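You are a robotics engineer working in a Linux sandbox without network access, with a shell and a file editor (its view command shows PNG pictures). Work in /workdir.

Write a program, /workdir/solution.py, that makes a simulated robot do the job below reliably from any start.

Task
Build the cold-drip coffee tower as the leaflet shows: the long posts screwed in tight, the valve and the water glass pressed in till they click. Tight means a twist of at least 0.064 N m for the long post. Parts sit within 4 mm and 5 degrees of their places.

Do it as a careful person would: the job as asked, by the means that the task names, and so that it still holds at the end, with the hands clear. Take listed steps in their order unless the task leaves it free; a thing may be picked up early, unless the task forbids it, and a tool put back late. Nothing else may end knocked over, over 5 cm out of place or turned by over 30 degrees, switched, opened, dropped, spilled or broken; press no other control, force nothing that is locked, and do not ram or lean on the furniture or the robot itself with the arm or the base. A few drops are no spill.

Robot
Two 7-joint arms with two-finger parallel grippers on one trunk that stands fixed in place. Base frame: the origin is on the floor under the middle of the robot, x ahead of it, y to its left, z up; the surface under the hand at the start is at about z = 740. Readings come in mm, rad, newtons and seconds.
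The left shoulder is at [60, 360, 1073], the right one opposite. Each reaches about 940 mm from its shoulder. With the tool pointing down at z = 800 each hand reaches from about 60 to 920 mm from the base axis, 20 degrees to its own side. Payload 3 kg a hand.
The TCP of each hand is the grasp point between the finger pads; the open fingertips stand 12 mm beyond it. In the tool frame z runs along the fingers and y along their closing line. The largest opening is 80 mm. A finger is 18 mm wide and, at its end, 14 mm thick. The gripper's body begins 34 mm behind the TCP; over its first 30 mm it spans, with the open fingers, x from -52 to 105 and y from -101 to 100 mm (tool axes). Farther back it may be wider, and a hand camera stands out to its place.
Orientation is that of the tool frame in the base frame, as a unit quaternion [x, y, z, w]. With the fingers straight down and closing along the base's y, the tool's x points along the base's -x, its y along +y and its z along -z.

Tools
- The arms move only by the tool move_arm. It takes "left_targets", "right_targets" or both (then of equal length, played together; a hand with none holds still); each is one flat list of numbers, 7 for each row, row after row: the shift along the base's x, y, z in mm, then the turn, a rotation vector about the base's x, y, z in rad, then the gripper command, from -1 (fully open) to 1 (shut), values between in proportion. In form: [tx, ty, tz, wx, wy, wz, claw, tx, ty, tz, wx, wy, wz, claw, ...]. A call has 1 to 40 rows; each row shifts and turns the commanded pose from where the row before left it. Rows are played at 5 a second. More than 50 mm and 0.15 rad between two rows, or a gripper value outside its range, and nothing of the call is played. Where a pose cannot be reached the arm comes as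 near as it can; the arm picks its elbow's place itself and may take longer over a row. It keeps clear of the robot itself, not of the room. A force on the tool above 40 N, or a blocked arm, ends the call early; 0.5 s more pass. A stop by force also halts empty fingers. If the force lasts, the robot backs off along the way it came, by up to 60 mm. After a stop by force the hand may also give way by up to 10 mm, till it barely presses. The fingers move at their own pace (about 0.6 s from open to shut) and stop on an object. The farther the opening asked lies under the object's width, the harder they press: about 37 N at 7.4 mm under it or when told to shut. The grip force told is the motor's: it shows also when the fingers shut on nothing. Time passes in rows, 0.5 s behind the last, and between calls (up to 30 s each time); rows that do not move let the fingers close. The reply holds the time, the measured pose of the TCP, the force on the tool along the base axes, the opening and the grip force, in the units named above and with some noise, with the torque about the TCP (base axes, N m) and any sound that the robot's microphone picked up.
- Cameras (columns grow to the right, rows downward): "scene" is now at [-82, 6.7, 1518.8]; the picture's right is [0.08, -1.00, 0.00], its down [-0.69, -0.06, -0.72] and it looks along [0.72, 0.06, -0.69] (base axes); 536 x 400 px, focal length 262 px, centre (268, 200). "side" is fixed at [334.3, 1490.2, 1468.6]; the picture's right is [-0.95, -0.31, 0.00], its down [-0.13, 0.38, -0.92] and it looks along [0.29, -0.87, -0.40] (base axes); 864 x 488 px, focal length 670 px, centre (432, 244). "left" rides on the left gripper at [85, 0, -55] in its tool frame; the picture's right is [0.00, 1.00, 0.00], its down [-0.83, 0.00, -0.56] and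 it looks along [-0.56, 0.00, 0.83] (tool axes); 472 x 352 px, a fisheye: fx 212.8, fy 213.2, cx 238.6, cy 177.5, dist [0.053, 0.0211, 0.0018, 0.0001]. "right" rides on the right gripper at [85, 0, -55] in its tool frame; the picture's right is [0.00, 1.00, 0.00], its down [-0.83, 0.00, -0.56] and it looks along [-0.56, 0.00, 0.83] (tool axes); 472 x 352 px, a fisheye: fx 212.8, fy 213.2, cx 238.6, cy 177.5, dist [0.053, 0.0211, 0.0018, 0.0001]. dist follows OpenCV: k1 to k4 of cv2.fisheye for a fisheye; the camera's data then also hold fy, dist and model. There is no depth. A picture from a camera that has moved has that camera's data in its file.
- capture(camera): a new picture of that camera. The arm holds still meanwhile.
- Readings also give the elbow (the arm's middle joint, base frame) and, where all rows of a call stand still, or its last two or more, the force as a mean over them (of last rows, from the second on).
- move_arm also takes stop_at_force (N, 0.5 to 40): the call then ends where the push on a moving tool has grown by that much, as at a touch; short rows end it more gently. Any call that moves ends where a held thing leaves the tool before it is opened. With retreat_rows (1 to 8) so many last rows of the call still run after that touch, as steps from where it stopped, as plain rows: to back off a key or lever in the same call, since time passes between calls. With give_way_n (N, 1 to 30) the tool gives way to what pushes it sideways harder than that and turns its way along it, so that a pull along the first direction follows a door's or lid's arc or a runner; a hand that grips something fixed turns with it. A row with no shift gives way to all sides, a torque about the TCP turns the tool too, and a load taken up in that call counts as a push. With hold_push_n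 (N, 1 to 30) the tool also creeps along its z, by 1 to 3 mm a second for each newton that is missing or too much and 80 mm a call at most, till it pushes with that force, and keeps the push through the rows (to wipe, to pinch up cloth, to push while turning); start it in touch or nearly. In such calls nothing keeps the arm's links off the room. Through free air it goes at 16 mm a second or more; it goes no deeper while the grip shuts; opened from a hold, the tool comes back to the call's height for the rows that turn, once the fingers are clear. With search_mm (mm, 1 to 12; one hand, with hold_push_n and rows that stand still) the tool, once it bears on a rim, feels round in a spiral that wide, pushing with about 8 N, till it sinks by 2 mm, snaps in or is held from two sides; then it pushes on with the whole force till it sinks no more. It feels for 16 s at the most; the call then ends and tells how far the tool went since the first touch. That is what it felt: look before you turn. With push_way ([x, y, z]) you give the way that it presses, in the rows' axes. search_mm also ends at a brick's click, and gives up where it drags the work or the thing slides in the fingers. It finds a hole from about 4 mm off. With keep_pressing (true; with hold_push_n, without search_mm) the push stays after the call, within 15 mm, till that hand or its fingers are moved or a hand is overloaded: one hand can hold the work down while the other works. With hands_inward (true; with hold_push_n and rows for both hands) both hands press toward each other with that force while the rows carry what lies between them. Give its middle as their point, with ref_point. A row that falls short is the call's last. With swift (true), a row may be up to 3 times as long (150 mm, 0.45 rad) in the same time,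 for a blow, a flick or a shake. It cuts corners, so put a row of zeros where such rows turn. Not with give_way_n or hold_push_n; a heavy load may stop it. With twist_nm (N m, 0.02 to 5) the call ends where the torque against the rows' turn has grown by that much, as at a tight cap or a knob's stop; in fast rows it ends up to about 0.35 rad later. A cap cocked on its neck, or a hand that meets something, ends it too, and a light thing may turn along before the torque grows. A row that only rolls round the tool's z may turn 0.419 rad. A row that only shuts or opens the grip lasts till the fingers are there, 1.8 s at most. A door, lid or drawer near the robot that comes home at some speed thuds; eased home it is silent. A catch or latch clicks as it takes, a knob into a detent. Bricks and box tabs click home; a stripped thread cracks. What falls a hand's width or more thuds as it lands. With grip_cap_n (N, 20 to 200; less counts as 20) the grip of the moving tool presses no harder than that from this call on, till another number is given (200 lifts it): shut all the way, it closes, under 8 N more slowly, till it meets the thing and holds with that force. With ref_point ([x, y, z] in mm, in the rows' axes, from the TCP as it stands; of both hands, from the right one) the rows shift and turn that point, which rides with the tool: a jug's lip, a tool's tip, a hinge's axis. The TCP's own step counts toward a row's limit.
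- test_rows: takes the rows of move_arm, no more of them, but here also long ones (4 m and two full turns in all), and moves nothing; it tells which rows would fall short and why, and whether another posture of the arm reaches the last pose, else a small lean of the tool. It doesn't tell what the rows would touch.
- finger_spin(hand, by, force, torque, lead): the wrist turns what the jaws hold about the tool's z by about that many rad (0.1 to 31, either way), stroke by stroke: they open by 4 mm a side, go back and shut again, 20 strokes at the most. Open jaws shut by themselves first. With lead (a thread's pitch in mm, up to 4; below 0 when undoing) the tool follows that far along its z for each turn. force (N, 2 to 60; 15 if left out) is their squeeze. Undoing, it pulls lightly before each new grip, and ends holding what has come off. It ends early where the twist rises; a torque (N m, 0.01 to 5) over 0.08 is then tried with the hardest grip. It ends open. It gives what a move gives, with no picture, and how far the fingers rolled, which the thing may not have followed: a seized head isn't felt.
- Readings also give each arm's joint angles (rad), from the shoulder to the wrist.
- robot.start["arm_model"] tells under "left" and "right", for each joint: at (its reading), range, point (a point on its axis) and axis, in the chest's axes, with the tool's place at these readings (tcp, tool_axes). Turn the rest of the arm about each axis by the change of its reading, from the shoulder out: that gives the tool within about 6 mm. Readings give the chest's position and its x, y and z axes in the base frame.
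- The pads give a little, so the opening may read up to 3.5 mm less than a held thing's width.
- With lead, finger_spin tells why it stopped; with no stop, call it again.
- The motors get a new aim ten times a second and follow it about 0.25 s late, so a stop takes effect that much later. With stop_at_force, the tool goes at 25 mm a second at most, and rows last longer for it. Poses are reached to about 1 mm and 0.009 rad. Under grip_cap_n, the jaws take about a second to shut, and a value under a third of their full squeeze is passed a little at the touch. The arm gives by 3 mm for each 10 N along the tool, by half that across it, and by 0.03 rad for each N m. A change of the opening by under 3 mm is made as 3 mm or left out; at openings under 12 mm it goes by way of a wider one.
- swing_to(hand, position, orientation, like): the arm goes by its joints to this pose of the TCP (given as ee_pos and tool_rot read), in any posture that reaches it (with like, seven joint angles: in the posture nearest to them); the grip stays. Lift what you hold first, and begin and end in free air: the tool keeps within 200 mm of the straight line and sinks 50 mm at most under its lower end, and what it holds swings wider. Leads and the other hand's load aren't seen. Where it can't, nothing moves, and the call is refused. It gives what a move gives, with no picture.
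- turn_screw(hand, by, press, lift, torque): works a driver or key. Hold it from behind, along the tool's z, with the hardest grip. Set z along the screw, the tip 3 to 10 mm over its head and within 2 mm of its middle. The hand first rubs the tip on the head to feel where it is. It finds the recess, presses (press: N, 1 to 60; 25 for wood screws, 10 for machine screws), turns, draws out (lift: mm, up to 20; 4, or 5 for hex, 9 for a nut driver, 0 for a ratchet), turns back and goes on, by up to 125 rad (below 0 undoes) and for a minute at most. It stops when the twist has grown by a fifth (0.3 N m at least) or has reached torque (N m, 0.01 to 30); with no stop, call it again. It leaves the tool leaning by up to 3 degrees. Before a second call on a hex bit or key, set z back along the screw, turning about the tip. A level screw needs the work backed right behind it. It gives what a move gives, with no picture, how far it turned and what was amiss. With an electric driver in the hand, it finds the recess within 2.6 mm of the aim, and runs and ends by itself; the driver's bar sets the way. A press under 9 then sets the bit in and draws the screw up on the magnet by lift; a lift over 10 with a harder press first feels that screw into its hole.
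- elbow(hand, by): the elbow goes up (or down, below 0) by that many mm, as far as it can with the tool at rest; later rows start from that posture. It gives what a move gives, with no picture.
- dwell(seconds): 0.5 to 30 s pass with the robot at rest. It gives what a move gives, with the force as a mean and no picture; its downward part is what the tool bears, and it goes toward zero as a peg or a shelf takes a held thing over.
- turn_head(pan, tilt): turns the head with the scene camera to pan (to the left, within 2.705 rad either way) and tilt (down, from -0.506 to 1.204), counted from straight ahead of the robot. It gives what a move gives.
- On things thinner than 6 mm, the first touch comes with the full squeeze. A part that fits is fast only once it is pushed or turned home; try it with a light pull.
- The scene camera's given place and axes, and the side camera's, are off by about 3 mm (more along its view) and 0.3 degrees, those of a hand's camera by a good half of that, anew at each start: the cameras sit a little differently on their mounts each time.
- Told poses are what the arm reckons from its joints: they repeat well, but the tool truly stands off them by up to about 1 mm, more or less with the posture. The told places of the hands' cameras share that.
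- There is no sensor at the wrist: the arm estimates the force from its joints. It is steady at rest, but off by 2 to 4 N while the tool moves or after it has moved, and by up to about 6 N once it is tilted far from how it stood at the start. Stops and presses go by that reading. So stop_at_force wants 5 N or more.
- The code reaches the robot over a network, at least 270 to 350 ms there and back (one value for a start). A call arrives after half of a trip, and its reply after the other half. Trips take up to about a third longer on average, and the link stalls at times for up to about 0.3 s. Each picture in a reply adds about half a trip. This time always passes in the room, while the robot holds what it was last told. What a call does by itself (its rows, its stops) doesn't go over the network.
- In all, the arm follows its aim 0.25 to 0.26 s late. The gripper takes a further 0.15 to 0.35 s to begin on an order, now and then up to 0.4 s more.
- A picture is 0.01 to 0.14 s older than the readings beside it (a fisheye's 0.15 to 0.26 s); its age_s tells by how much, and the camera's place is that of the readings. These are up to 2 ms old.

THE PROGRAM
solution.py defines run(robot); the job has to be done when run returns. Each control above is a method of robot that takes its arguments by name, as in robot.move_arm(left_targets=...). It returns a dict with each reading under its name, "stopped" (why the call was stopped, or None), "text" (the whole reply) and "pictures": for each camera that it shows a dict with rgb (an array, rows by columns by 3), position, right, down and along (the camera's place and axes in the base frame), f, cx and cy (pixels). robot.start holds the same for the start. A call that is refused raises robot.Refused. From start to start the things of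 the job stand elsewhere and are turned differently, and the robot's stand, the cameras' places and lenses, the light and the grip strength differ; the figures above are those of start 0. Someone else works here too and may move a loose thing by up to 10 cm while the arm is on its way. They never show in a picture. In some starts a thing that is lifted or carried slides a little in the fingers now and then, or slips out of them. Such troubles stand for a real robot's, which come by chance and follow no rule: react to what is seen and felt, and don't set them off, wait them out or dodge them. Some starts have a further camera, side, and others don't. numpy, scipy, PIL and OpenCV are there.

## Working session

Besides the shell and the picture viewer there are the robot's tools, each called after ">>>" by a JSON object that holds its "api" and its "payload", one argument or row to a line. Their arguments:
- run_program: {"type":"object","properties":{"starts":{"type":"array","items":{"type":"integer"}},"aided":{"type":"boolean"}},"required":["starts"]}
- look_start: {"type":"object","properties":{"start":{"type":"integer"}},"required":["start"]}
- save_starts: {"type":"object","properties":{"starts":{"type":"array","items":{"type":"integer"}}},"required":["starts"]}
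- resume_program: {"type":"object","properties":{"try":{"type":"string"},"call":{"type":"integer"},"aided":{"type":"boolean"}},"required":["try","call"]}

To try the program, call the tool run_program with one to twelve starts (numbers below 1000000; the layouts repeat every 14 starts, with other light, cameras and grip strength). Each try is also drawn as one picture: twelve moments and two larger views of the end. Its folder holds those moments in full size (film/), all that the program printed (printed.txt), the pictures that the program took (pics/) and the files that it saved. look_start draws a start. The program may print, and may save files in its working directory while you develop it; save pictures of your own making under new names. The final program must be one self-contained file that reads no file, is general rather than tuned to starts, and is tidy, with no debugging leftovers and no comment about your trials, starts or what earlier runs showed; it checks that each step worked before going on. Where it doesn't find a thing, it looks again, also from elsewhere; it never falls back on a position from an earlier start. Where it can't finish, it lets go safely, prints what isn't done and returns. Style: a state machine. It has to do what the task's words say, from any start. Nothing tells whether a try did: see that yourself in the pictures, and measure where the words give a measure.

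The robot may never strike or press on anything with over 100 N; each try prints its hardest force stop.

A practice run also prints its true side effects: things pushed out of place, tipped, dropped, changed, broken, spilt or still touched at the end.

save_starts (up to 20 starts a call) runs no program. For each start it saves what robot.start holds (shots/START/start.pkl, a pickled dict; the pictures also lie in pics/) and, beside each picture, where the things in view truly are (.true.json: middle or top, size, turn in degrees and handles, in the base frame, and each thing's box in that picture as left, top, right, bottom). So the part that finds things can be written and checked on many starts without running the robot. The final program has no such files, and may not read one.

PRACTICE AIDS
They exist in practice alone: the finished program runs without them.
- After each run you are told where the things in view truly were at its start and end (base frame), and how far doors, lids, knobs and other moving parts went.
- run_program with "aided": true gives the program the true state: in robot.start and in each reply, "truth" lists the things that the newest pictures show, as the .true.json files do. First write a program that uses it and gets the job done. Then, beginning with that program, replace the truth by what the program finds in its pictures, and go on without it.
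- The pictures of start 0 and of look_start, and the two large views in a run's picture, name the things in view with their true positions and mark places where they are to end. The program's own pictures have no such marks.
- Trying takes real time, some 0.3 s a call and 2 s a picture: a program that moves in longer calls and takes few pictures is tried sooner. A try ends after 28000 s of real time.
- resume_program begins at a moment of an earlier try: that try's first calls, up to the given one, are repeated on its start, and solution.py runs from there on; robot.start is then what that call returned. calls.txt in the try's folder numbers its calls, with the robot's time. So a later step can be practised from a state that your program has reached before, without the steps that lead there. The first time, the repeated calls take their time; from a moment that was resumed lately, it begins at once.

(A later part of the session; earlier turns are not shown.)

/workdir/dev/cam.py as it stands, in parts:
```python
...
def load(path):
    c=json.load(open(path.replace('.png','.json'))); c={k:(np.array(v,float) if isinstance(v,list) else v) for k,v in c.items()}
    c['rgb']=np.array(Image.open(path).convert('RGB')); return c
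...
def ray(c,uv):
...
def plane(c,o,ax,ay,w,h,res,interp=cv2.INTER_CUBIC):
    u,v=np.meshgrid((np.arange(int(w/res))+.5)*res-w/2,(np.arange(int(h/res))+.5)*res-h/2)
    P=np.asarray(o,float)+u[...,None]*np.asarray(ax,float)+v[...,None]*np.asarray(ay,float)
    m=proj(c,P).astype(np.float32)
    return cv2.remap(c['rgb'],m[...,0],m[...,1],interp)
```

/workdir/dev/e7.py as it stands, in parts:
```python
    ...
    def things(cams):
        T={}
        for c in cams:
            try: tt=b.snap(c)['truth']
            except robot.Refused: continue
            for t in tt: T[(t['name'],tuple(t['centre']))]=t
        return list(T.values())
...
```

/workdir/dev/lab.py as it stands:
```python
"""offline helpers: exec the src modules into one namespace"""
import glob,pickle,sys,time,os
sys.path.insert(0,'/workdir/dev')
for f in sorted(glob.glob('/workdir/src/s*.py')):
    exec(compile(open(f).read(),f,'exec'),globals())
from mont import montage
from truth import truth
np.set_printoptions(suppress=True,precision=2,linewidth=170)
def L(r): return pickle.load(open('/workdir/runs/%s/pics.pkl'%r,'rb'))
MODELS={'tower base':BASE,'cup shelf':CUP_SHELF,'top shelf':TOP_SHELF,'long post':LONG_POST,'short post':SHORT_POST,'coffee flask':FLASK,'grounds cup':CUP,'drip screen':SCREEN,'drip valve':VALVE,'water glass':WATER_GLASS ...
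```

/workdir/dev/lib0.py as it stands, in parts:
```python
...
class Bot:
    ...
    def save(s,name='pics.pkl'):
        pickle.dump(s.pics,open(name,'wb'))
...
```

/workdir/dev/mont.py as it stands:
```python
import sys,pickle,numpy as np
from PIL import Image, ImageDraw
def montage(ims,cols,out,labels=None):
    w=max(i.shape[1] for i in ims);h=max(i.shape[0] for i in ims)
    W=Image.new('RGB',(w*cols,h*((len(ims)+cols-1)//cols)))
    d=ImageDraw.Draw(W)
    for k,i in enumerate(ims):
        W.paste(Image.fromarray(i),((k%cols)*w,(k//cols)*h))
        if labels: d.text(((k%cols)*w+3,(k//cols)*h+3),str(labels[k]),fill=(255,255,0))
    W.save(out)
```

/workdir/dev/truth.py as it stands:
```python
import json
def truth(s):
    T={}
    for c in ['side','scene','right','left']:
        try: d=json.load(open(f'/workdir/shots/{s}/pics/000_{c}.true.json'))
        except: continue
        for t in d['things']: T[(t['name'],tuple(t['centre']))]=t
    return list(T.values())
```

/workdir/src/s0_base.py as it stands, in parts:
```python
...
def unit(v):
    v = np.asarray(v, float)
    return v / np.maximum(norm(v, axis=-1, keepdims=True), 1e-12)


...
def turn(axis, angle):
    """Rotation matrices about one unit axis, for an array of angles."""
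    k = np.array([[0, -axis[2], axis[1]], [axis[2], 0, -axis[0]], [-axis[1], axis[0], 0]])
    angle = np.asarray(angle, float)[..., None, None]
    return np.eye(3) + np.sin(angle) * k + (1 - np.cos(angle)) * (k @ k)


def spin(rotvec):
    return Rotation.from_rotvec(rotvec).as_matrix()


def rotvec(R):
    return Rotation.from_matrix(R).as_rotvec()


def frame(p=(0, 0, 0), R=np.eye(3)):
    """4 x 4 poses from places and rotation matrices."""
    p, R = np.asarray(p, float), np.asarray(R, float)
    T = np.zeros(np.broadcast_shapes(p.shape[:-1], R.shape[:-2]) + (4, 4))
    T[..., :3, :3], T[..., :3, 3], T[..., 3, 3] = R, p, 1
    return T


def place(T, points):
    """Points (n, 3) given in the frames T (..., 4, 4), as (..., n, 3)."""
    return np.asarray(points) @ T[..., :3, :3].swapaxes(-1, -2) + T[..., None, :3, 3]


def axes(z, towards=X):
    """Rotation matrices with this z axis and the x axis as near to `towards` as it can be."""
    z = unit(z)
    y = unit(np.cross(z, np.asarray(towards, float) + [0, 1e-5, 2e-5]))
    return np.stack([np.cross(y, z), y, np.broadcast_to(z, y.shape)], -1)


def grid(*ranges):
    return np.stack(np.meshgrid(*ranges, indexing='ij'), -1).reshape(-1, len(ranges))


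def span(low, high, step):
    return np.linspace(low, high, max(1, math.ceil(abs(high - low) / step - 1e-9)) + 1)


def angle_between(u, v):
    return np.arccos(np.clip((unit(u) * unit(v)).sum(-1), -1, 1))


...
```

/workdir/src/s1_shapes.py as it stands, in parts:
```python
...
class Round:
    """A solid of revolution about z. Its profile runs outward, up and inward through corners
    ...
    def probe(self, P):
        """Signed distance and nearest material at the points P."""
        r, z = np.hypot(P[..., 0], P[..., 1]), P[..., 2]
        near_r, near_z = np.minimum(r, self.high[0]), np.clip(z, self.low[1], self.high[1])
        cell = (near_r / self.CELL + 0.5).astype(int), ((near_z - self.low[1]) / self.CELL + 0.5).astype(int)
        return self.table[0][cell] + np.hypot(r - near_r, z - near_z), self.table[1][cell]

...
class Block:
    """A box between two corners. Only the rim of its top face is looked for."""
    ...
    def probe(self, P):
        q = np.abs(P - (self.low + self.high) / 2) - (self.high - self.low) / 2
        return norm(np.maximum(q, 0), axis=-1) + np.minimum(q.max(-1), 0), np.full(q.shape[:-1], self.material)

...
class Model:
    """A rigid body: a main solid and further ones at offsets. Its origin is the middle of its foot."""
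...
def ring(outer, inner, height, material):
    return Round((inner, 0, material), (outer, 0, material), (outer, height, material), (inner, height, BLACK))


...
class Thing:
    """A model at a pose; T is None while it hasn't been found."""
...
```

View /workdir/v/a.png

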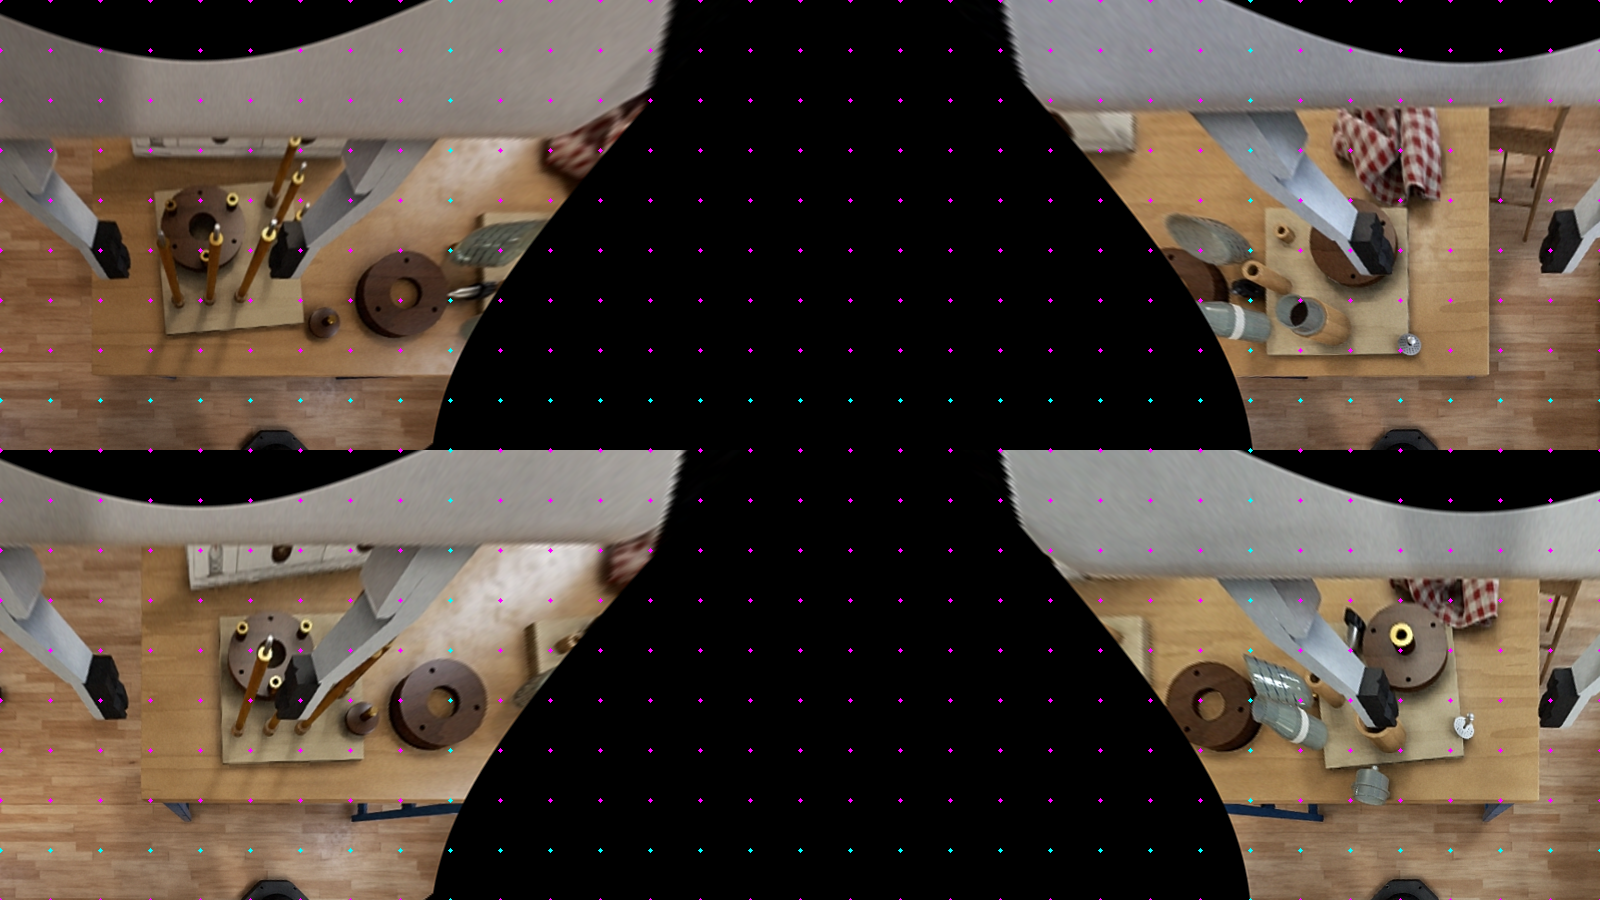

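```bash
cd /workdir && python3 - <<'E'
import sys; sys.path.insert(0,'/workdir/dev')
from lab import *
from cam import proj,ray,plane
for r in ('008_start1','008_start9'):
  P=L(r)
  for p in (P[2],P[12]):
    h=p['cam']; T=frame(p['read'][h+'_ee_pos'],Rotation.from_quat(p['read'][h+'_tool_rot']).as_matrix())
    C=frame(p['position'],np.c_[p['right'],p['down'],p['along']])
    print(np.round(inv(T)@C,4)[:3].tolist(), p['f'],p['fy'],p['cx'],p['cy'],p['dist'],list(p['right']))
# holders on the boards
ims=[]
for s,i in ((9,4),(10,4),(9,3),(10,3)):
    P=L('006_start%d'%s); T={t['name']:t for t in truth(s)}
    n='top shelf' if i==4 else 'cup shelf'
    c=np.array(T[n]['centre']); R=turn(Z,np.radians(T[n]['yaw']+90))
    print(s,n,c,T[n]['yaw'],[(k,(np.array(t['centre'])-c)@R) for k,t in T.items() if 'board' in k])
    o=c-R@([55,-47,0] if i==4 else [40,49,0]); o[2]=750
    im=plane(P[i],o,-R[:,1],-R[:,0],360,360,.8).copy()
    for x in range(-160,161,20):
        for y in range(-160,161,20): cv2.circle(im,(int(225-y/.8),int(225-x/.8)),1,(0,255,255) if x==0 or y==0 else (255,0,255),-1)
    ims.append(im)
montage(ims,4,'/workdir/v/a.png')
P=L('002_start0'); print([(p['tag'],p['cam'],np.round(p['position'])) for p in P])
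import json
from PIL import Image
im=np.array(Image.open('shots/0/pics/000_side.png').convert('RGB'))
Image.fromarray(im).save('v/b.png')
E
```

```text
[[0.0019, -0.8271, -0.5621, 84.9507], [1.0, 0.0022, 0.0002, 0.383], [0.0012, -0.5621, 0.8271, -55.396]] 212.8 213.2 238.6 177.5 [0.05 0.02 0.   0.  ] [np.float64(-0.0006), np.float64(1.0), np.float64(-0.0049)]
[[-0.0, -0.826, -0.5638, 84.9958], [1.0, -0.0004, 0.0006, 0.3795], [-0.0007, -0.5638, 0.8259, -55.1761]] 212.8 213.2 238.6 177.5 [0.05 0.02 0.   0.  ] [np.float64(-0.004), np.float64(1.0), np.float64(-0.0008)]
[[-0.0004, -0.8266, -0.5629, 84.7786], [1.0, 0.0012, -0.0025, -0.1092], [0.0027, -0.5629, 0.8266, -55.1277]] 212.8 213.2 238.6 177.5 [0.05 0.02 0.   0.  ] [np.float64(0.0037), np.float64(1.0), np.float64(-0.0032)]
[[-0.0009, -0.8261, -0.5634, 85.4542], [1.0, -0.0005, -0.0009, -0.0552], [0.0006, -0.5635, 0.8262, -56.3641]] 212.8 213.2 238.6 177.5 [0.05 0.02 0.   0.  ] [np.float64(0.002), np.float64(1.0), np.float64(-0.007)]
9 top shelf [ 832. -278.  774.] -82.0 [('glassware board', array([-54.98,  47.11,  -5.  ]))]
10 top shelf [ 822. -308.  774.] -93.0 [('glassware board', array([-55.54,  47.16,  -5.  ]))]
9 cup shelf [797. 415. 773.] -92.0 [('glassware board', array([  -3.16, -654.51,   -4.  ]))]
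10 cup shelf [759. 438. 773.] -88.0 [('glassware board', array([ -14.3 , -695.93,   -4.  ]))]
[('leaf', 'left', array([818., 329., 974.])), ('leaf', 'left', array([818., 328., 973.])), ('leaf', 'left', array([818., 328., 972.])), ('leaf', 'left', array([818., 330., 973.])), ('leaf', 'left', array([818., 332., 972.])), ('leaf', 'left', array([819., 333., 972.])), ('leaf', 'left', array([820., 336., 971.])), ('leaf', 'left', array([819., 337., 972.]))]
```

View /workdir/v/a.png

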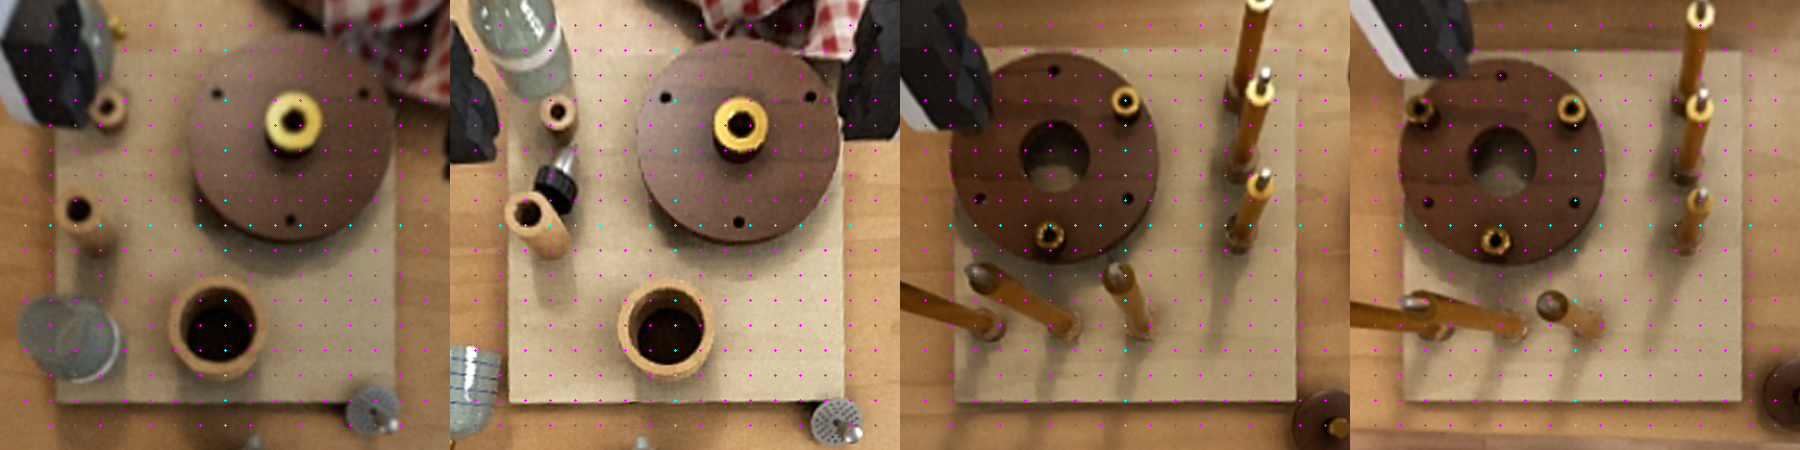

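View /workdir/v/b.png

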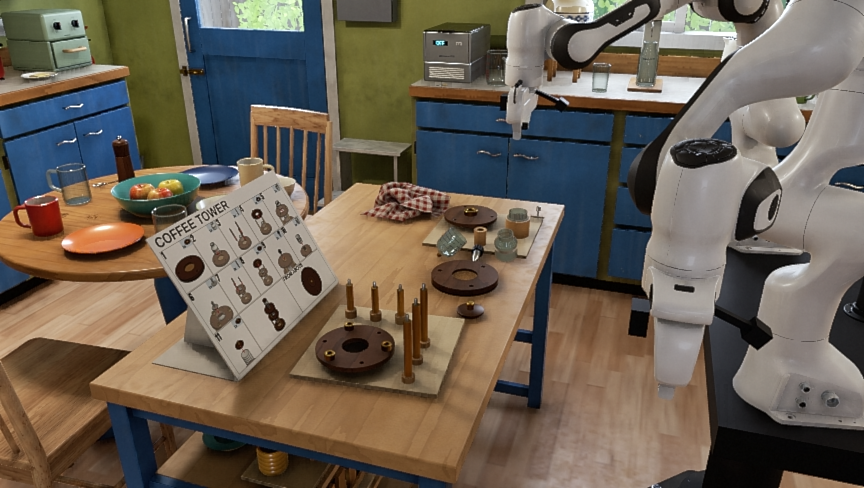

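```bash
cd /workdir && python3 - <<'E'
import sys; sys.path.insert(0,'/workdir/dev')
import numpy as np
from cam import *
c=load('shots/0/pics/000_side.png'); o=c['position']
def g(uv): d=ray(c,uv); return o+d*(740-o[2])/d[2]
A,B=g([238,381]),g([338,284]); e=(B-A)/np.linalg.norm(B-A); print(A,B,np.linalg.norm(B-A))
for uv,Q in (([147,239],A),([273,171],B)):
    d=ray(c,uv); P=o+d*((Q-o)@e)/(d@e); print(P,np.linalg.norm(P-Q),np.degrees(np.arccos((P-Q)[2]/np.linalg.norm(P-Q))))
print(g([91,384]),g([457,483]),g([564,205]),g([354,183]))
E
cat > src/s2_scene.py <<'E'
TABLE_Z = 740.0
TABLE = Model(Block((0, -596, -40), (680, 596, 0), WOOD))
LEAFLET, LEAFLET_LEAN = Model(Block((0, -208, -6), (295, 208, 0), WHITE)), turn(Y, math.radians(-60))
POST_SEATS = {LONG_POST: [(-80, y, 11) for y in (-15, 45, 105)], SHORT_POST: [(x, -90, 11) for x in (-12, 43, 98)]}
POST_BOARD = Model(Block((-140, -135, 0), (140, 135, 10), BIRCH),
                   *[(ring(12, 5.5, 11, WOOD), at) for seats in POST_SEATS.values() for at in seats])
GLASS_BOARD = Model(Block((-140, -135, 0), (140, 135, 10), BIRCH), (ring(34, 26, 48, WOOD), (-90, 5, 10)),
                    (ring(15.5, 8.5, 40, WOOD), (-10, 97, 10)), (ring(12, 6, 13, WOOD), (85, 90, 10)))
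SHELF_SEATS = {CUP_SHELF: (40, 49, 22), TOP_SHELF: (55, -47, 22)}

# The hand, in the tool's frame.
CAMERA = frame((85, 0, -55), np.c_[Y, (-0.8262, 0, -0.5633), (-0.5633, 0, 0.8262)])
FULL_GAP = 80.0


def hand_blocks(gap):
    blocks = [Block((-21, -102, -112), (21, 102, -34)), Block((-52, -17, -79), (-20, 17, -42))]
    for inner, outer, low, high in ((0, 14, -5, 12), (1, 21, -14, -5), (4, 27, -34, -14)):
        blocks += [Block((-9, gap / 2 + inner, low), (9, gap / 2 + outer, high)),
                   Block((-9, -gap / 2 - outer, low), (9, -gap / 2 - inner, high))]
    return blocks


E
cat > src/s3_vision.py <<'E'
# ------------------------------------------------------------------------------------------------ vision

# Each material's look as a mix of (share, brightness, warmth, greenness, and the spread of these three),
# all as logarithms against the table top's colour.
COLOURS = {}
FAR = 1e4


class Eye:
    """One hand's camera: its lens, its colour balance and the correction of its told place."""

    def __init__(self, picture):
        self.focal, self.centre = np.array([picture['f'], picture['fy']]), np.array([picture['cx'], picture['cy']])
        self.dist, self.size = np.array(picture['dist']), np.array(picture['rgb'].shape[1::-1])
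        self.fix, self.table_colour, self.hands = np.eye(4), np.array([0.66, 0.46, 0.27]), {}
        self.shape = tuple(self.size[::-1] // 2)
        xy = (grid(np.arange(self.shape[0]), np.arange(self.shape[1]))[:, ::-1] * 2 + 0.5 - self.centre) / self.focal
        angles = np.linspace(0, 1.6, 200)
        angle = np.interp(norm(xy, axis=1), self.bend(angles), angles)
        self.rays = np.c_[unit(xy) * np.sin(angle)[:, None], np.cos(angle)]
        self.rim = angle > 1.06

    def bend(self, angle):
        k, a = self.dist, angle * angle
        return angle * (1 + a * (k[0] + a * (k[1] + a * (k[2] + a * k[3]))))

    def project(self, P):
        """Pixels and distances of points given in the camera's frame."""
        aside = np.maximum(np.hypot(P[..., 0], P[..., 1]), 1e-9)
        scale = self.bend(np.arctan2(aside, P[..., 2])) / aside
        return self.centre + self.focal * P[..., :2] * scale[..., None], np.hypot(aside, P[..., 2])

    def hand_depth(self, gap):
        """Distance to the own hand along each ray; nought outside the lens's circle."""
        gap = round(gap)
        if gap not in self.hands:
            T = CAMERA @ self.fix
            rays, depth = self.rays @ T[:3, :3].T + 1e-9, np.where(self.rim, 0, FAR)
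            for block in hand_blocks(gap):
                a, b = (block.low - 2.5 - T[:3, 3]) / rays, (block.high + 2.5 - T[:3, 3]) / rays
                enter, leave = np.minimum(a, b).max(1), np.maximum(a, b).min(1)
                depth = np.where((enter < leave) & (enter > 0), np.minimum(depth, enter), depth)
            self.hands[gap] = depth
        return self.hands[gap]


class View:
    """A picture of a hand's camera."""

    def __init__(self, picture, eye, gap):
        self.eye, self.gap, self.rgb, self.traced = eye, gap, picture['rgb'], {}
        self.told = frame(picture['position'], np.c_[picture['right'], picture['down'], picture['along']])
        self.told[:3, :3] = spin(rotvec(self.told[:3, :3]))
        self.tool = self.told @ inv(CAMERA)

    @property
    def T(self):
        return self.told @ self.eye.fix

    @cached_property
    def tone(self):
        """Brightness, warmth and greenness of each pixel."""
        r, g, b = np.log(self.rgb / (255 * self.eye.table_colour) * [1.3, 1, 0.6] + 0.08).transpose(2, 0, 1)
        return np.stack([(r + g + b) / 3, r - b, g - (r + b) / 2], -1).astype(np.float32)

    @cached_property
    def materials(self):
        """For each material, how far each pixel looks like it rather than like anything else (0 to 1)."""
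        tone = cv2.GaussianBlur(self.tone, (0, 0), 0.7).transpose(2, 0, 1).copy()
        like = np.zeros((len(COLOURS),) + tone.shape[1:], np.float32)
        for material, mix in COLOURS.items():
            for share, *numbers in mix:
                off = sum(((tone[k] - numbers[k]) / numbers[k + 3]) ** 2 for k in range(3))
                like[material] += share / math.prod(numbers[3:]) * (1 + off / 8) ** -5.5
        usual = like.mean(0) + 0.15 * (like[WOOD] + like[BIRCH] + like[FLOOR]) + 0.01
        return like / (like + usual)

    def project(self, P):
        T = self.T
        return self.eye.project((P - T[:3, 3]) @ T[:3, :3])

    def pixel(self, uv, stride=1):
        """Row and column indices for these pixels."""
        col, row = (np.clip(uv[..., k] + 0.5, 0, self.eye.size[k] - 1).astype(int) // stride for k in range(2))
        return row, col

    def depth(self, thing):
        """The rays that meet the thing, and at what distance."""
        local = inv(thing.T) @ self.T
        known = self.traced.get(thing.name)
        if known is None or np.abs(known[0] - local).max() > 1 or np.abs(known[0] - local)[:, :3].max() > 0.02:
            model, start = thing.model, local[:3, 3]
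            rays, towards = self.eye.rays @ local[:3, :3].T, model.middle - start
            along = rays @ towards
            half = model.radius ** 2 - towards @ towards + along ** 2
            live = np.flatnonzero((half > 0) & (along > -model.radius))
            reached, end = np.maximum(along - np.sqrt(np.abs(half)), 5), along + np.sqrt(np.abs(half))
            met = np.zeros(len(rays), bool)
            for _ in range(40):
                gap = model.distance(start + rays[live] * reached[live, None])
                reached[live] += np.maximum(gap, 0.6)
                met[live[gap < 0.4]] = True
                live = live[(gap >= 0.4) & (reached[live] < end[live])]
            known = self.traced[thing.name] = local, np.flatnonzero(met), reached[met]
        return known[1:]

    def cover(self, things):
        """Half-size picture of the distance to the hand or to the nearest of these things."""
        depth = self.eye.hand_depth(self.gap).copy()
        for thing in things:
            rays, distance = self.depth(thing)
            depth[rays] = np.minimum(depth[rays], distance)
        depth = depth.reshape(self.eye.shape).astype(np.float32)
        depth[[0, -1]] = depth[:, [0, -1]] = 0
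        return cv2.erode(depth, np.ones((3, 3)))

    def match(self, P, material, weight, cover):
        """Rates sets of points (..., n, 3) that should show a material, or with a negative weight should not.
        Gives the score and the share of the points that is in sight."""
        uv, distance = self.project(P)
        ahead = cover[self.pixel(uv, 2)]
        seen = ahead > distance - 4
        trust = np.where(ahead < FAR, np.where((weight > 0) & (material == WALNUT), 0.3, 0.5), 1) * seen
        agree = (2 * self.materials[(material,) + self.pixel(uv)] - 1) * weight
        return (agree * trust).sum(-1) / 2, (np.abs(weight) * seen).sum(-1) / 2

    def measure(self, thing, reach, cover):
        """Seeks the thing's edges within `reach` pixels. Gives for each its point, its outward way, how far out
        it was found (mm), pixels per mm and how clear it was (0 to 1)."""
        T = thing.T
        eye = (inv(T) @ self.T)[:3, 3]
        step = max(3 * norm(eye - thing.model.middle) / self.eye.focal[0], 1.5)
        P, tangent, out, material = thing.model.edges(eye, step)
        P, tangent, out = place(T, P), tangent @ T[:3, :3].T, out @ T[:3, :3].T
        uv, distance = self.project(P)
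        seen = cover[self.pixel(uv, 2)] > distance - 4
        P, tangent, out, material, uv = P[seen], tangent[seen], out[seen], material[seen], uv[seen]
        if not len(P):
            return np.zeros((0, 9))
        along = unit(self.project(P + 0.3 * tangent)[0] - uv)
        across = along[:, ::-1] * [1, -1]
        scale = ((self.project(P + 0.3 * out)[0] - uv) * across).sum(1) / 0.3
        across, scale = across * np.sign(scale)[:, None], np.abs(scale)
        ticks = np.arange(-2 * reach - 6, 2 * reach + 7) / 2
        lines = uv[:, None] + ticks[:, None] * across[:, None]
        tone = sum(cv2.remap(self.tone, (lines + side * along[:, None]).astype(np.float32), None, cv2.INTER_CUBIC)
                   for side in (-0.7, 0.7)) / 2
        tone = tone * [1, 1, 1.5] * np.exp(0.5 * tone[..., :1])
        slope = norm(tone[:, 7:-4] + tone[:, 8:-3] - tone[:, 4:-7] - tone[:, 3:-8], axis=-1)
        slope = norm(tone[:, 6:-4] + tone[:, 7:-3] - tone[:, 4:-6] - tone[:, 3:-7], axis=-1) / 2
        inside = self.materials[(material[:, None],) + self.pixel(lines)]
        drop = (inside[:, :-12] + inside[:, 2:-10] - inside[:, 10:-2] - inside[:, 12:]) / 2
        peak = (slope[:, 1:-1] >= slope[:, :-2]) & (slope[:, 1:-1] > slope[:, 2:])
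        clear = peak * slope[:, 1:-1] / (slope[:, 1:-1] + 0.12) * np.clip(0.3 + drop, 0.05, 1)
        best = (clear * np.exp(-(ticks[6:-6] / reach) ** 2)).argmax(1)
        rows = np.arange(len(P))
        a, b, c = (slope[rows, best + k] for k in range(3))
        offset = ticks[6 + best] + np.clip((a - c) / np.minimum(a - 2 * b + c, -1e-6), -1, 1) / 4
        return np.c_[P, out, offset / scale, scale, clear[rows, best]]


def twist(step, about):
    """The rigid motion for a shift (first three) and a turn about a point (last three)."""
    R = spin(step[3:])
    return frame(about + step[:3] - R @ about, R)


def edge_terms(edges, about, reach):
    """Linear terms of a rigid motion about a point, the misfits and the weights, for measured edges."""
    P, out, offset, scale, clear = edges[:, :3], edges[:, 3:6], *edges[:, 6:].T
    weight = clear * scale ** 2 / (1 + (offset * scale / (0.25 * reach)) ** 2) ** 2
    return np.c_[out, np.cross(P - about, out)], offset, weight


def fit(thing, views, others, spread, reaches=(6, 4, 3, 2, 2)):
    """Moves a thing onto its edges in the views. `spread` is how far it may be off: along and about its own
    axes. Gives the thing at its new pose and the share of its edges that were found there."""
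    covers, start, moved = [view.cover(others) for view in views], thing.T, np.zeros(6)
    prior, basis = np.diag(0.6 / np.square(spread)), np.kron(np.eye(2), start[:3, :3])
    for reach in reaches:
        edges = np.concatenate([view.measure(thing, reach, cover) for view, cover in zip(views, covers)])
        for _ in range(3):
            J, offset, weight = edge_terms(edges, thing.middle, reach)
            J = J @ basis
            step = np.linalg.solve(J.T * weight @ J + prior, J.T @ (weight * offset) - prior @ moved)
            moved += step
            edges[:, 6] -= J @ step
            thing = thing.at(twist(basis @ step, thing.middle) @ thing.T)
    found = np.minimum(edges[:, 8] / 0.35, 1) * np.exp(-(edges[:, 6] * edges[:, 7]) ** 2 / 1.5)
    return thing, found.sum() / (len(found) + 10)


def rate(model, middles, ups, views, covers):
    """How well a round model with these middles and axes matches the views' colours (1 at best)."""
    total, sight = np.zeros(len(middles)), np.zeros(len(middles))
    for view, cover in zip(views, covers):
        back = view.T[:3, 3] - middles
        slant = np.round(np.degrees(angle_between(back, ups)) / 10).astype(int) * 10
        kinds, which = np.unique(slant, return_inverse=True)
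        P, material, weight = (np.array(rows)[which] for rows in zip(*map(model.template, kinds)))
        score, seen = view.match(place(frame(middles, axes(ups, back)), P), material, weight, cover)
        nearness = (250 / np.maximum(norm(back, axis=1), 150)) ** 2
        total, sight = total + nearness * score, sight + nearness * seen
    return total / (sight + 0.25)


E
cat > dev/render.py <<'E'
from lab import *
def material_at(thing,P):
    Pl=(P-thing.T[:3,3])@thing.T[:3,:3]
    r=[s.probe(Pl-at) for s,at in thing.model.pieces]
    d=np.array([x[0] for x in r]); m=np.array([x[1] for x in r])
    d=np.abs(d); 
    for k,(s,at) in enumerate(thing.model.pieces):
        if k and isinstance(s,Round) and s.a[:,1].max()==0: d[k]-=0.7
    return m[d.argmin(0),np.arange(len(P))]
def labels(view,things):
    depth=view.eye.hand_depth(view.gap).copy(); lab=np.where(depth<FAR,-2,-1); who=np.full(len(lab),-1)
    T=view.T
    for k,t in enumerate(things):
        i,d=view.depth(t); near=d<depth[i]; i,d=i[near],d[near]
        depth[i]=d; who[i]=k; lab[i]=material_at(t,T[:3,3]+view.eye.rays[i]@T[:3,:3].T*(d[:,None]-0.6))
    return lab.reshape(view.eye.shape),who.reshape(view.eye.shape),depth.reshape(view.eye.shape)
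def overlay(view,things,zoom=2,others=None,gain=1.25,box=None):
    im=cv2.resize(np.clip(view.rgb*gain,0,255).astype(np.uint8),None,fx=zoom,fy=zoom,interpolation=cv2.INTER_CUBIC)
    for t in things:
        if t.T is None: continue
        cover=view.cover([o for o in (others if others is not None else things) if o.name!=t.name and o.T is not None and o.model not in (TABLE,)])
        eye=(inv(t.T)@view.T)[:3,3]
        P=place(t.T,t.model.edges(eye,max(1.5,3*norm(eye-t.model.middle)/213))[0]); uv,d=view.project(P)
        ok=cover[view.pixel(uv,2)]>d-4
        for u,v in ((uv[ok]+.5)*zoom-.5): cv2.circle(im,(int(round(u)),int(round(v))),0 if zoom<3 else 1,(0,255,255),-1)
    return im
def crop(view,thing,things,size=300,zoom=4):
    uv,d=view.project(thing.middle); r=max(18,int(thing.model.radius/d*213*1.35))
    zoom=max(1,round(size/(2*r)))
    im=overlay(view,[thing],zoom,things); im=np.pad(im,((2000,2000),(2000,2000),(0,0)))
    u,v=np.clip((uv*zoom).astype(int),-1000,1000+472*zoom-1500 if False else 472*zoom+500)+2000; r*=zoom
    return cv2.resize(im[v-r:v+r,u-r:u+r],(size,size),interpolation=cv2.INTER_AREA)
def views_of(P,gap=80):
    eyes={}; V=[]
    for p in P:
        if p['cam'] not in('left','right'): continue
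        e=eyes.setdefault(p['cam'],None) or Eye(p); eyes[p['cam']]=e
        v=View(p,e,p.get('gap',p['read'].get(p['cam']+'_finger_gap',gap))); v.hand=p['cam']; v.truth=p.get('truth'); v.tag=p.get('tag'); V.append(v)
    return V,eyes
def from_truth(t,az=0.0):
    m=MODELS[t['name']]; tilt=np.radians(t['tilt'])
    if t['tilt']==0: R=turn(Z,np.radians(t['yaw']+{'top shelf':150}.get(t['name'],90)))
    else: R=turn(Z,az)@turn(Y,tilt)
    return Thing(t['name']+str(t['centre'][:2]) if 'post' in t['name'] else t['name'],m,frame(np.array(t['centre'])-R@m.middle,R))
def fixtures(things):
    T={t.name:t for t in things}; out=[]
    for n,m,k in (('cup shelf',POST_BOARD,0),('top shelf',GLASS_BOARD,-60)):
        s=T[n]; R=s.T[:3,:3]@turn(Z,np.radians(k)); out.append(Thing(n+' board',m,frame(s.T[:3,3]-R@SHELF_SEATS[s.model],R)))
    return out
E
cat > dev/t1.py <<'E'
from render import *
# first colour samples: upright things from truth
rows=[]
for s in range(12):
    V,eyes=views_of(L('006_start%d'%s))
    tt=[t for t in truth(s) if t['name'] in MODELS]
    th=[from_truth(t) for t in tt]; th+=fixtures(th)
    bad=[k for k,t in enumerate(tt) if t['tilt']!=0]
    for k in bad: th[k]=Thing('b%d'%k,Model(Round((0,-42,9),(42,-42,9),(42,42,9),(0,42,9))),frame(tt[k]['centre']))
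    for h,e in eyes.items():
        c=[]
        for v in V:
            if v.hand!=h: continue
            G=grid(span(610,880,10),span(-150,300,10),[740]); uv,d=v.project(G); ok=v.cover(th)[v.pixel(uv,2)]>d
            c.append(v.rgb[v.pixel(uv[ok])])
        e.table_colour=np.median(np.concatenate(c),0)/255
        print(s,h,e.table_colour,[np.median(x,0).astype(int).tolist() for x in c if len(x)>100])
    for v in V:
        lab,who,depth=labels(v,th)
        rays=v.eye.rays@v.T[:3,:3].T; G=(v.T[:3,3]+rays*((740-v.T[2,3])/np.minimum(rays[:,2],-1e-3))[:,None]).reshape(*lab.shape,3)
        lab[(lab==-1)&(G[...,0]>610)&(G[...,0]<900)&(G[...,1]>-450)&(G[...,1]<570)]=WOOD
        lab[(lab==-1)&(G[...,0]>430)&(G[...,0]<510)&(np.abs(G[...,1])<500)&(np.abs(G[...,1]-v.T[1,3])>90)]=FLOOR
        lab[np.isin(who,bad)]=-1
        l=(lab+5).astype(np.uint8); k=np.ones((3,3)); ok=(cv2.erode(l,k)==cv2.dilate(l,k))&(lab>=0)
        tone=cv2.GaussianBlur(v.tone,(0,0),.7)[::2,::2]
        rows.append(np.c_[tone[ok],lab[ok],np.full(ok.sum(),s)])
    if s==9: montage([overlay(v,th) for v in V[2:]],2,'/workdir/v/a.png')
R=np.concatenate(rows); np.save('/workdir/v/samples0.npy',R)
for m in range(10):
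    x=R[R[:,3]==m]
    if len(x): print(m,len(x),np.percentile(x[:,:3],[10,50,90],axis=0).T.ravel())
E
cd dev && time python3 t1.py
```

```text
[994.84496944 624.13184234 740.        ] [989.31862572 211.06973325 740.        ] 413.09907581347915
[1144.27065891  622.13268119 1004.00960926] 303.36958829048837 29.511442798607682
[1136.84591652  209.09597071 1004.79326258] 303.12319141968266 29.12617013715423
[1245.16235155  716.10161261  740.        ] [539.41422554 745.92145666 740.        ] [ 554.7025041  -496.78427648  740.        ] [1263.48551322 -489.42171414  740.        ]
0 left [0.61 0.45 0.3 ] [[165, 122, 78], [155, 116, 76], [145, 110, 76]]
0 right [0.6  0.45 0.28] [[157, 118, 75], [149, 110, 68]]
1 left [0.65 0.49 0.32] [[167, 122, 75], [161, 122, 80], [173, 136, 96]]
1 right [0.7  0.53 0.35] [[199, 152, 98], [181, 136, 88], [172, 131, 85]]
2 left [0.62 0.48 0.33] [[152, 117, 77], [159, 127, 88], [163, 131, 93]]
2 right [0.62 0.49 0.31] [[160, 125, 80], [160, 126, 81], [158, 125, 80]]
3 left [0.64 0.48 0.32] [[169, 124, 80], [167, 124, 84], [158, 118, 80]]
3 right [0.61 0.44 0.28] [[136, 98, 62], [153, 110, 69], [165, 120, 77]]
4 left [0.64 0.47 0.31] [[164, 117, 74], [168, 125, 84], [158, 119, 83]]
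4 right [0.6  0.45 0.28] [[161, 121, 76], [148, 110, 69], [153, 115, 75]]
5 left [0.64 0.49 0.32] [[152, 115, 72], [167, 128, 81], [169, 132, 89]]
5 right [0.59 0.45 0.28] [[157, 118, 73], [152, 114, 70], [147, 111, 70]]
6 left [0.62 0.45 0.29] [[159, 113, 68], [152, 111, 71], [176, 132, 91]]
6 right [0.62 0.44 0.26] [[158, 113, 69], [160, 114, 68], [153, 109, 66]]
7 left [0.64 0.47 0.29] [[168, 121, 74], [167, 124, 78], [151, 113, 73]]
7 right [0.62 0.45 0.27] [[169, 121, 73], [160, 113, 67], [155, 112, 67]]
8 left [0.66 0.5  0.32] [[164, 122, 76], [169, 127, 81], [171, 131, 89]]
8 right [0.68 0.48 0.28] [[175, 123, 73], [169, 118, 68], [184, 130, 77]]
9 left [0.62 0.47 0.3 ] [[157, 114, 71], [167, 126, 85], [152, 115, 78]]
9 right [0.63 0.46 0.28] [[168, 122, 74], [152, 110, 67], [167, 123, 77]]
10 left [0.62 0.49 0.34] [[180, 138, 94], [158, 123, 84], [151, 119, 84]]
10 right [0.72 0.57 0.38] [[182, 143, 94], [196, 153, 100], [172, 137, 94]]
11 left [0.62 0.47 0.3 ] [[155, 115, 70], [158, 121, 78], [162, 126, 86]]
11 right [0.67 0.47 0.28] [[171, 121, 71], [174, 123, 72], [166, 117, 69]]
0 239674 [-0.34 -0.03  0.16  0.55  0.73  0.84  0.08  0.11  0.13]
1 190242 [-0.26  0.09  0.25  0.34  0.47  0.55  0.08  0.1   0.12]
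2 99424 [-1.09 -0.73 -0.26  0.44  0.73  1.01 -0.02  0.02  0.05]
3 11620 [-1.16 -0.93 -0.6   1.22  1.73  1.9   0.23  0.35  0.41]
4 10967 [-0.38 -0.21 -0.02  0.06  0.18  0.29  0.06  0.08  0.12]
5 1951 [-0.58 -0.16  0.32  0.02  0.19  0.59  0.03  0.05  0.08]
6 6 [0.08 0.21 0.25 0.21 0.29 0.32 0.07 0.08 0.11]
7 4410 [-1.96 -1.63 -1.05  0.44  0.59  1.18 -0.1  -0.04  0.12]
8 159905 [-0.38 -0.09  0.12  0.37  0.49  0.62  0.02  0.04  0.06]
real	0m11.852s
user	0m11.522s
sys	0m0.311s
```

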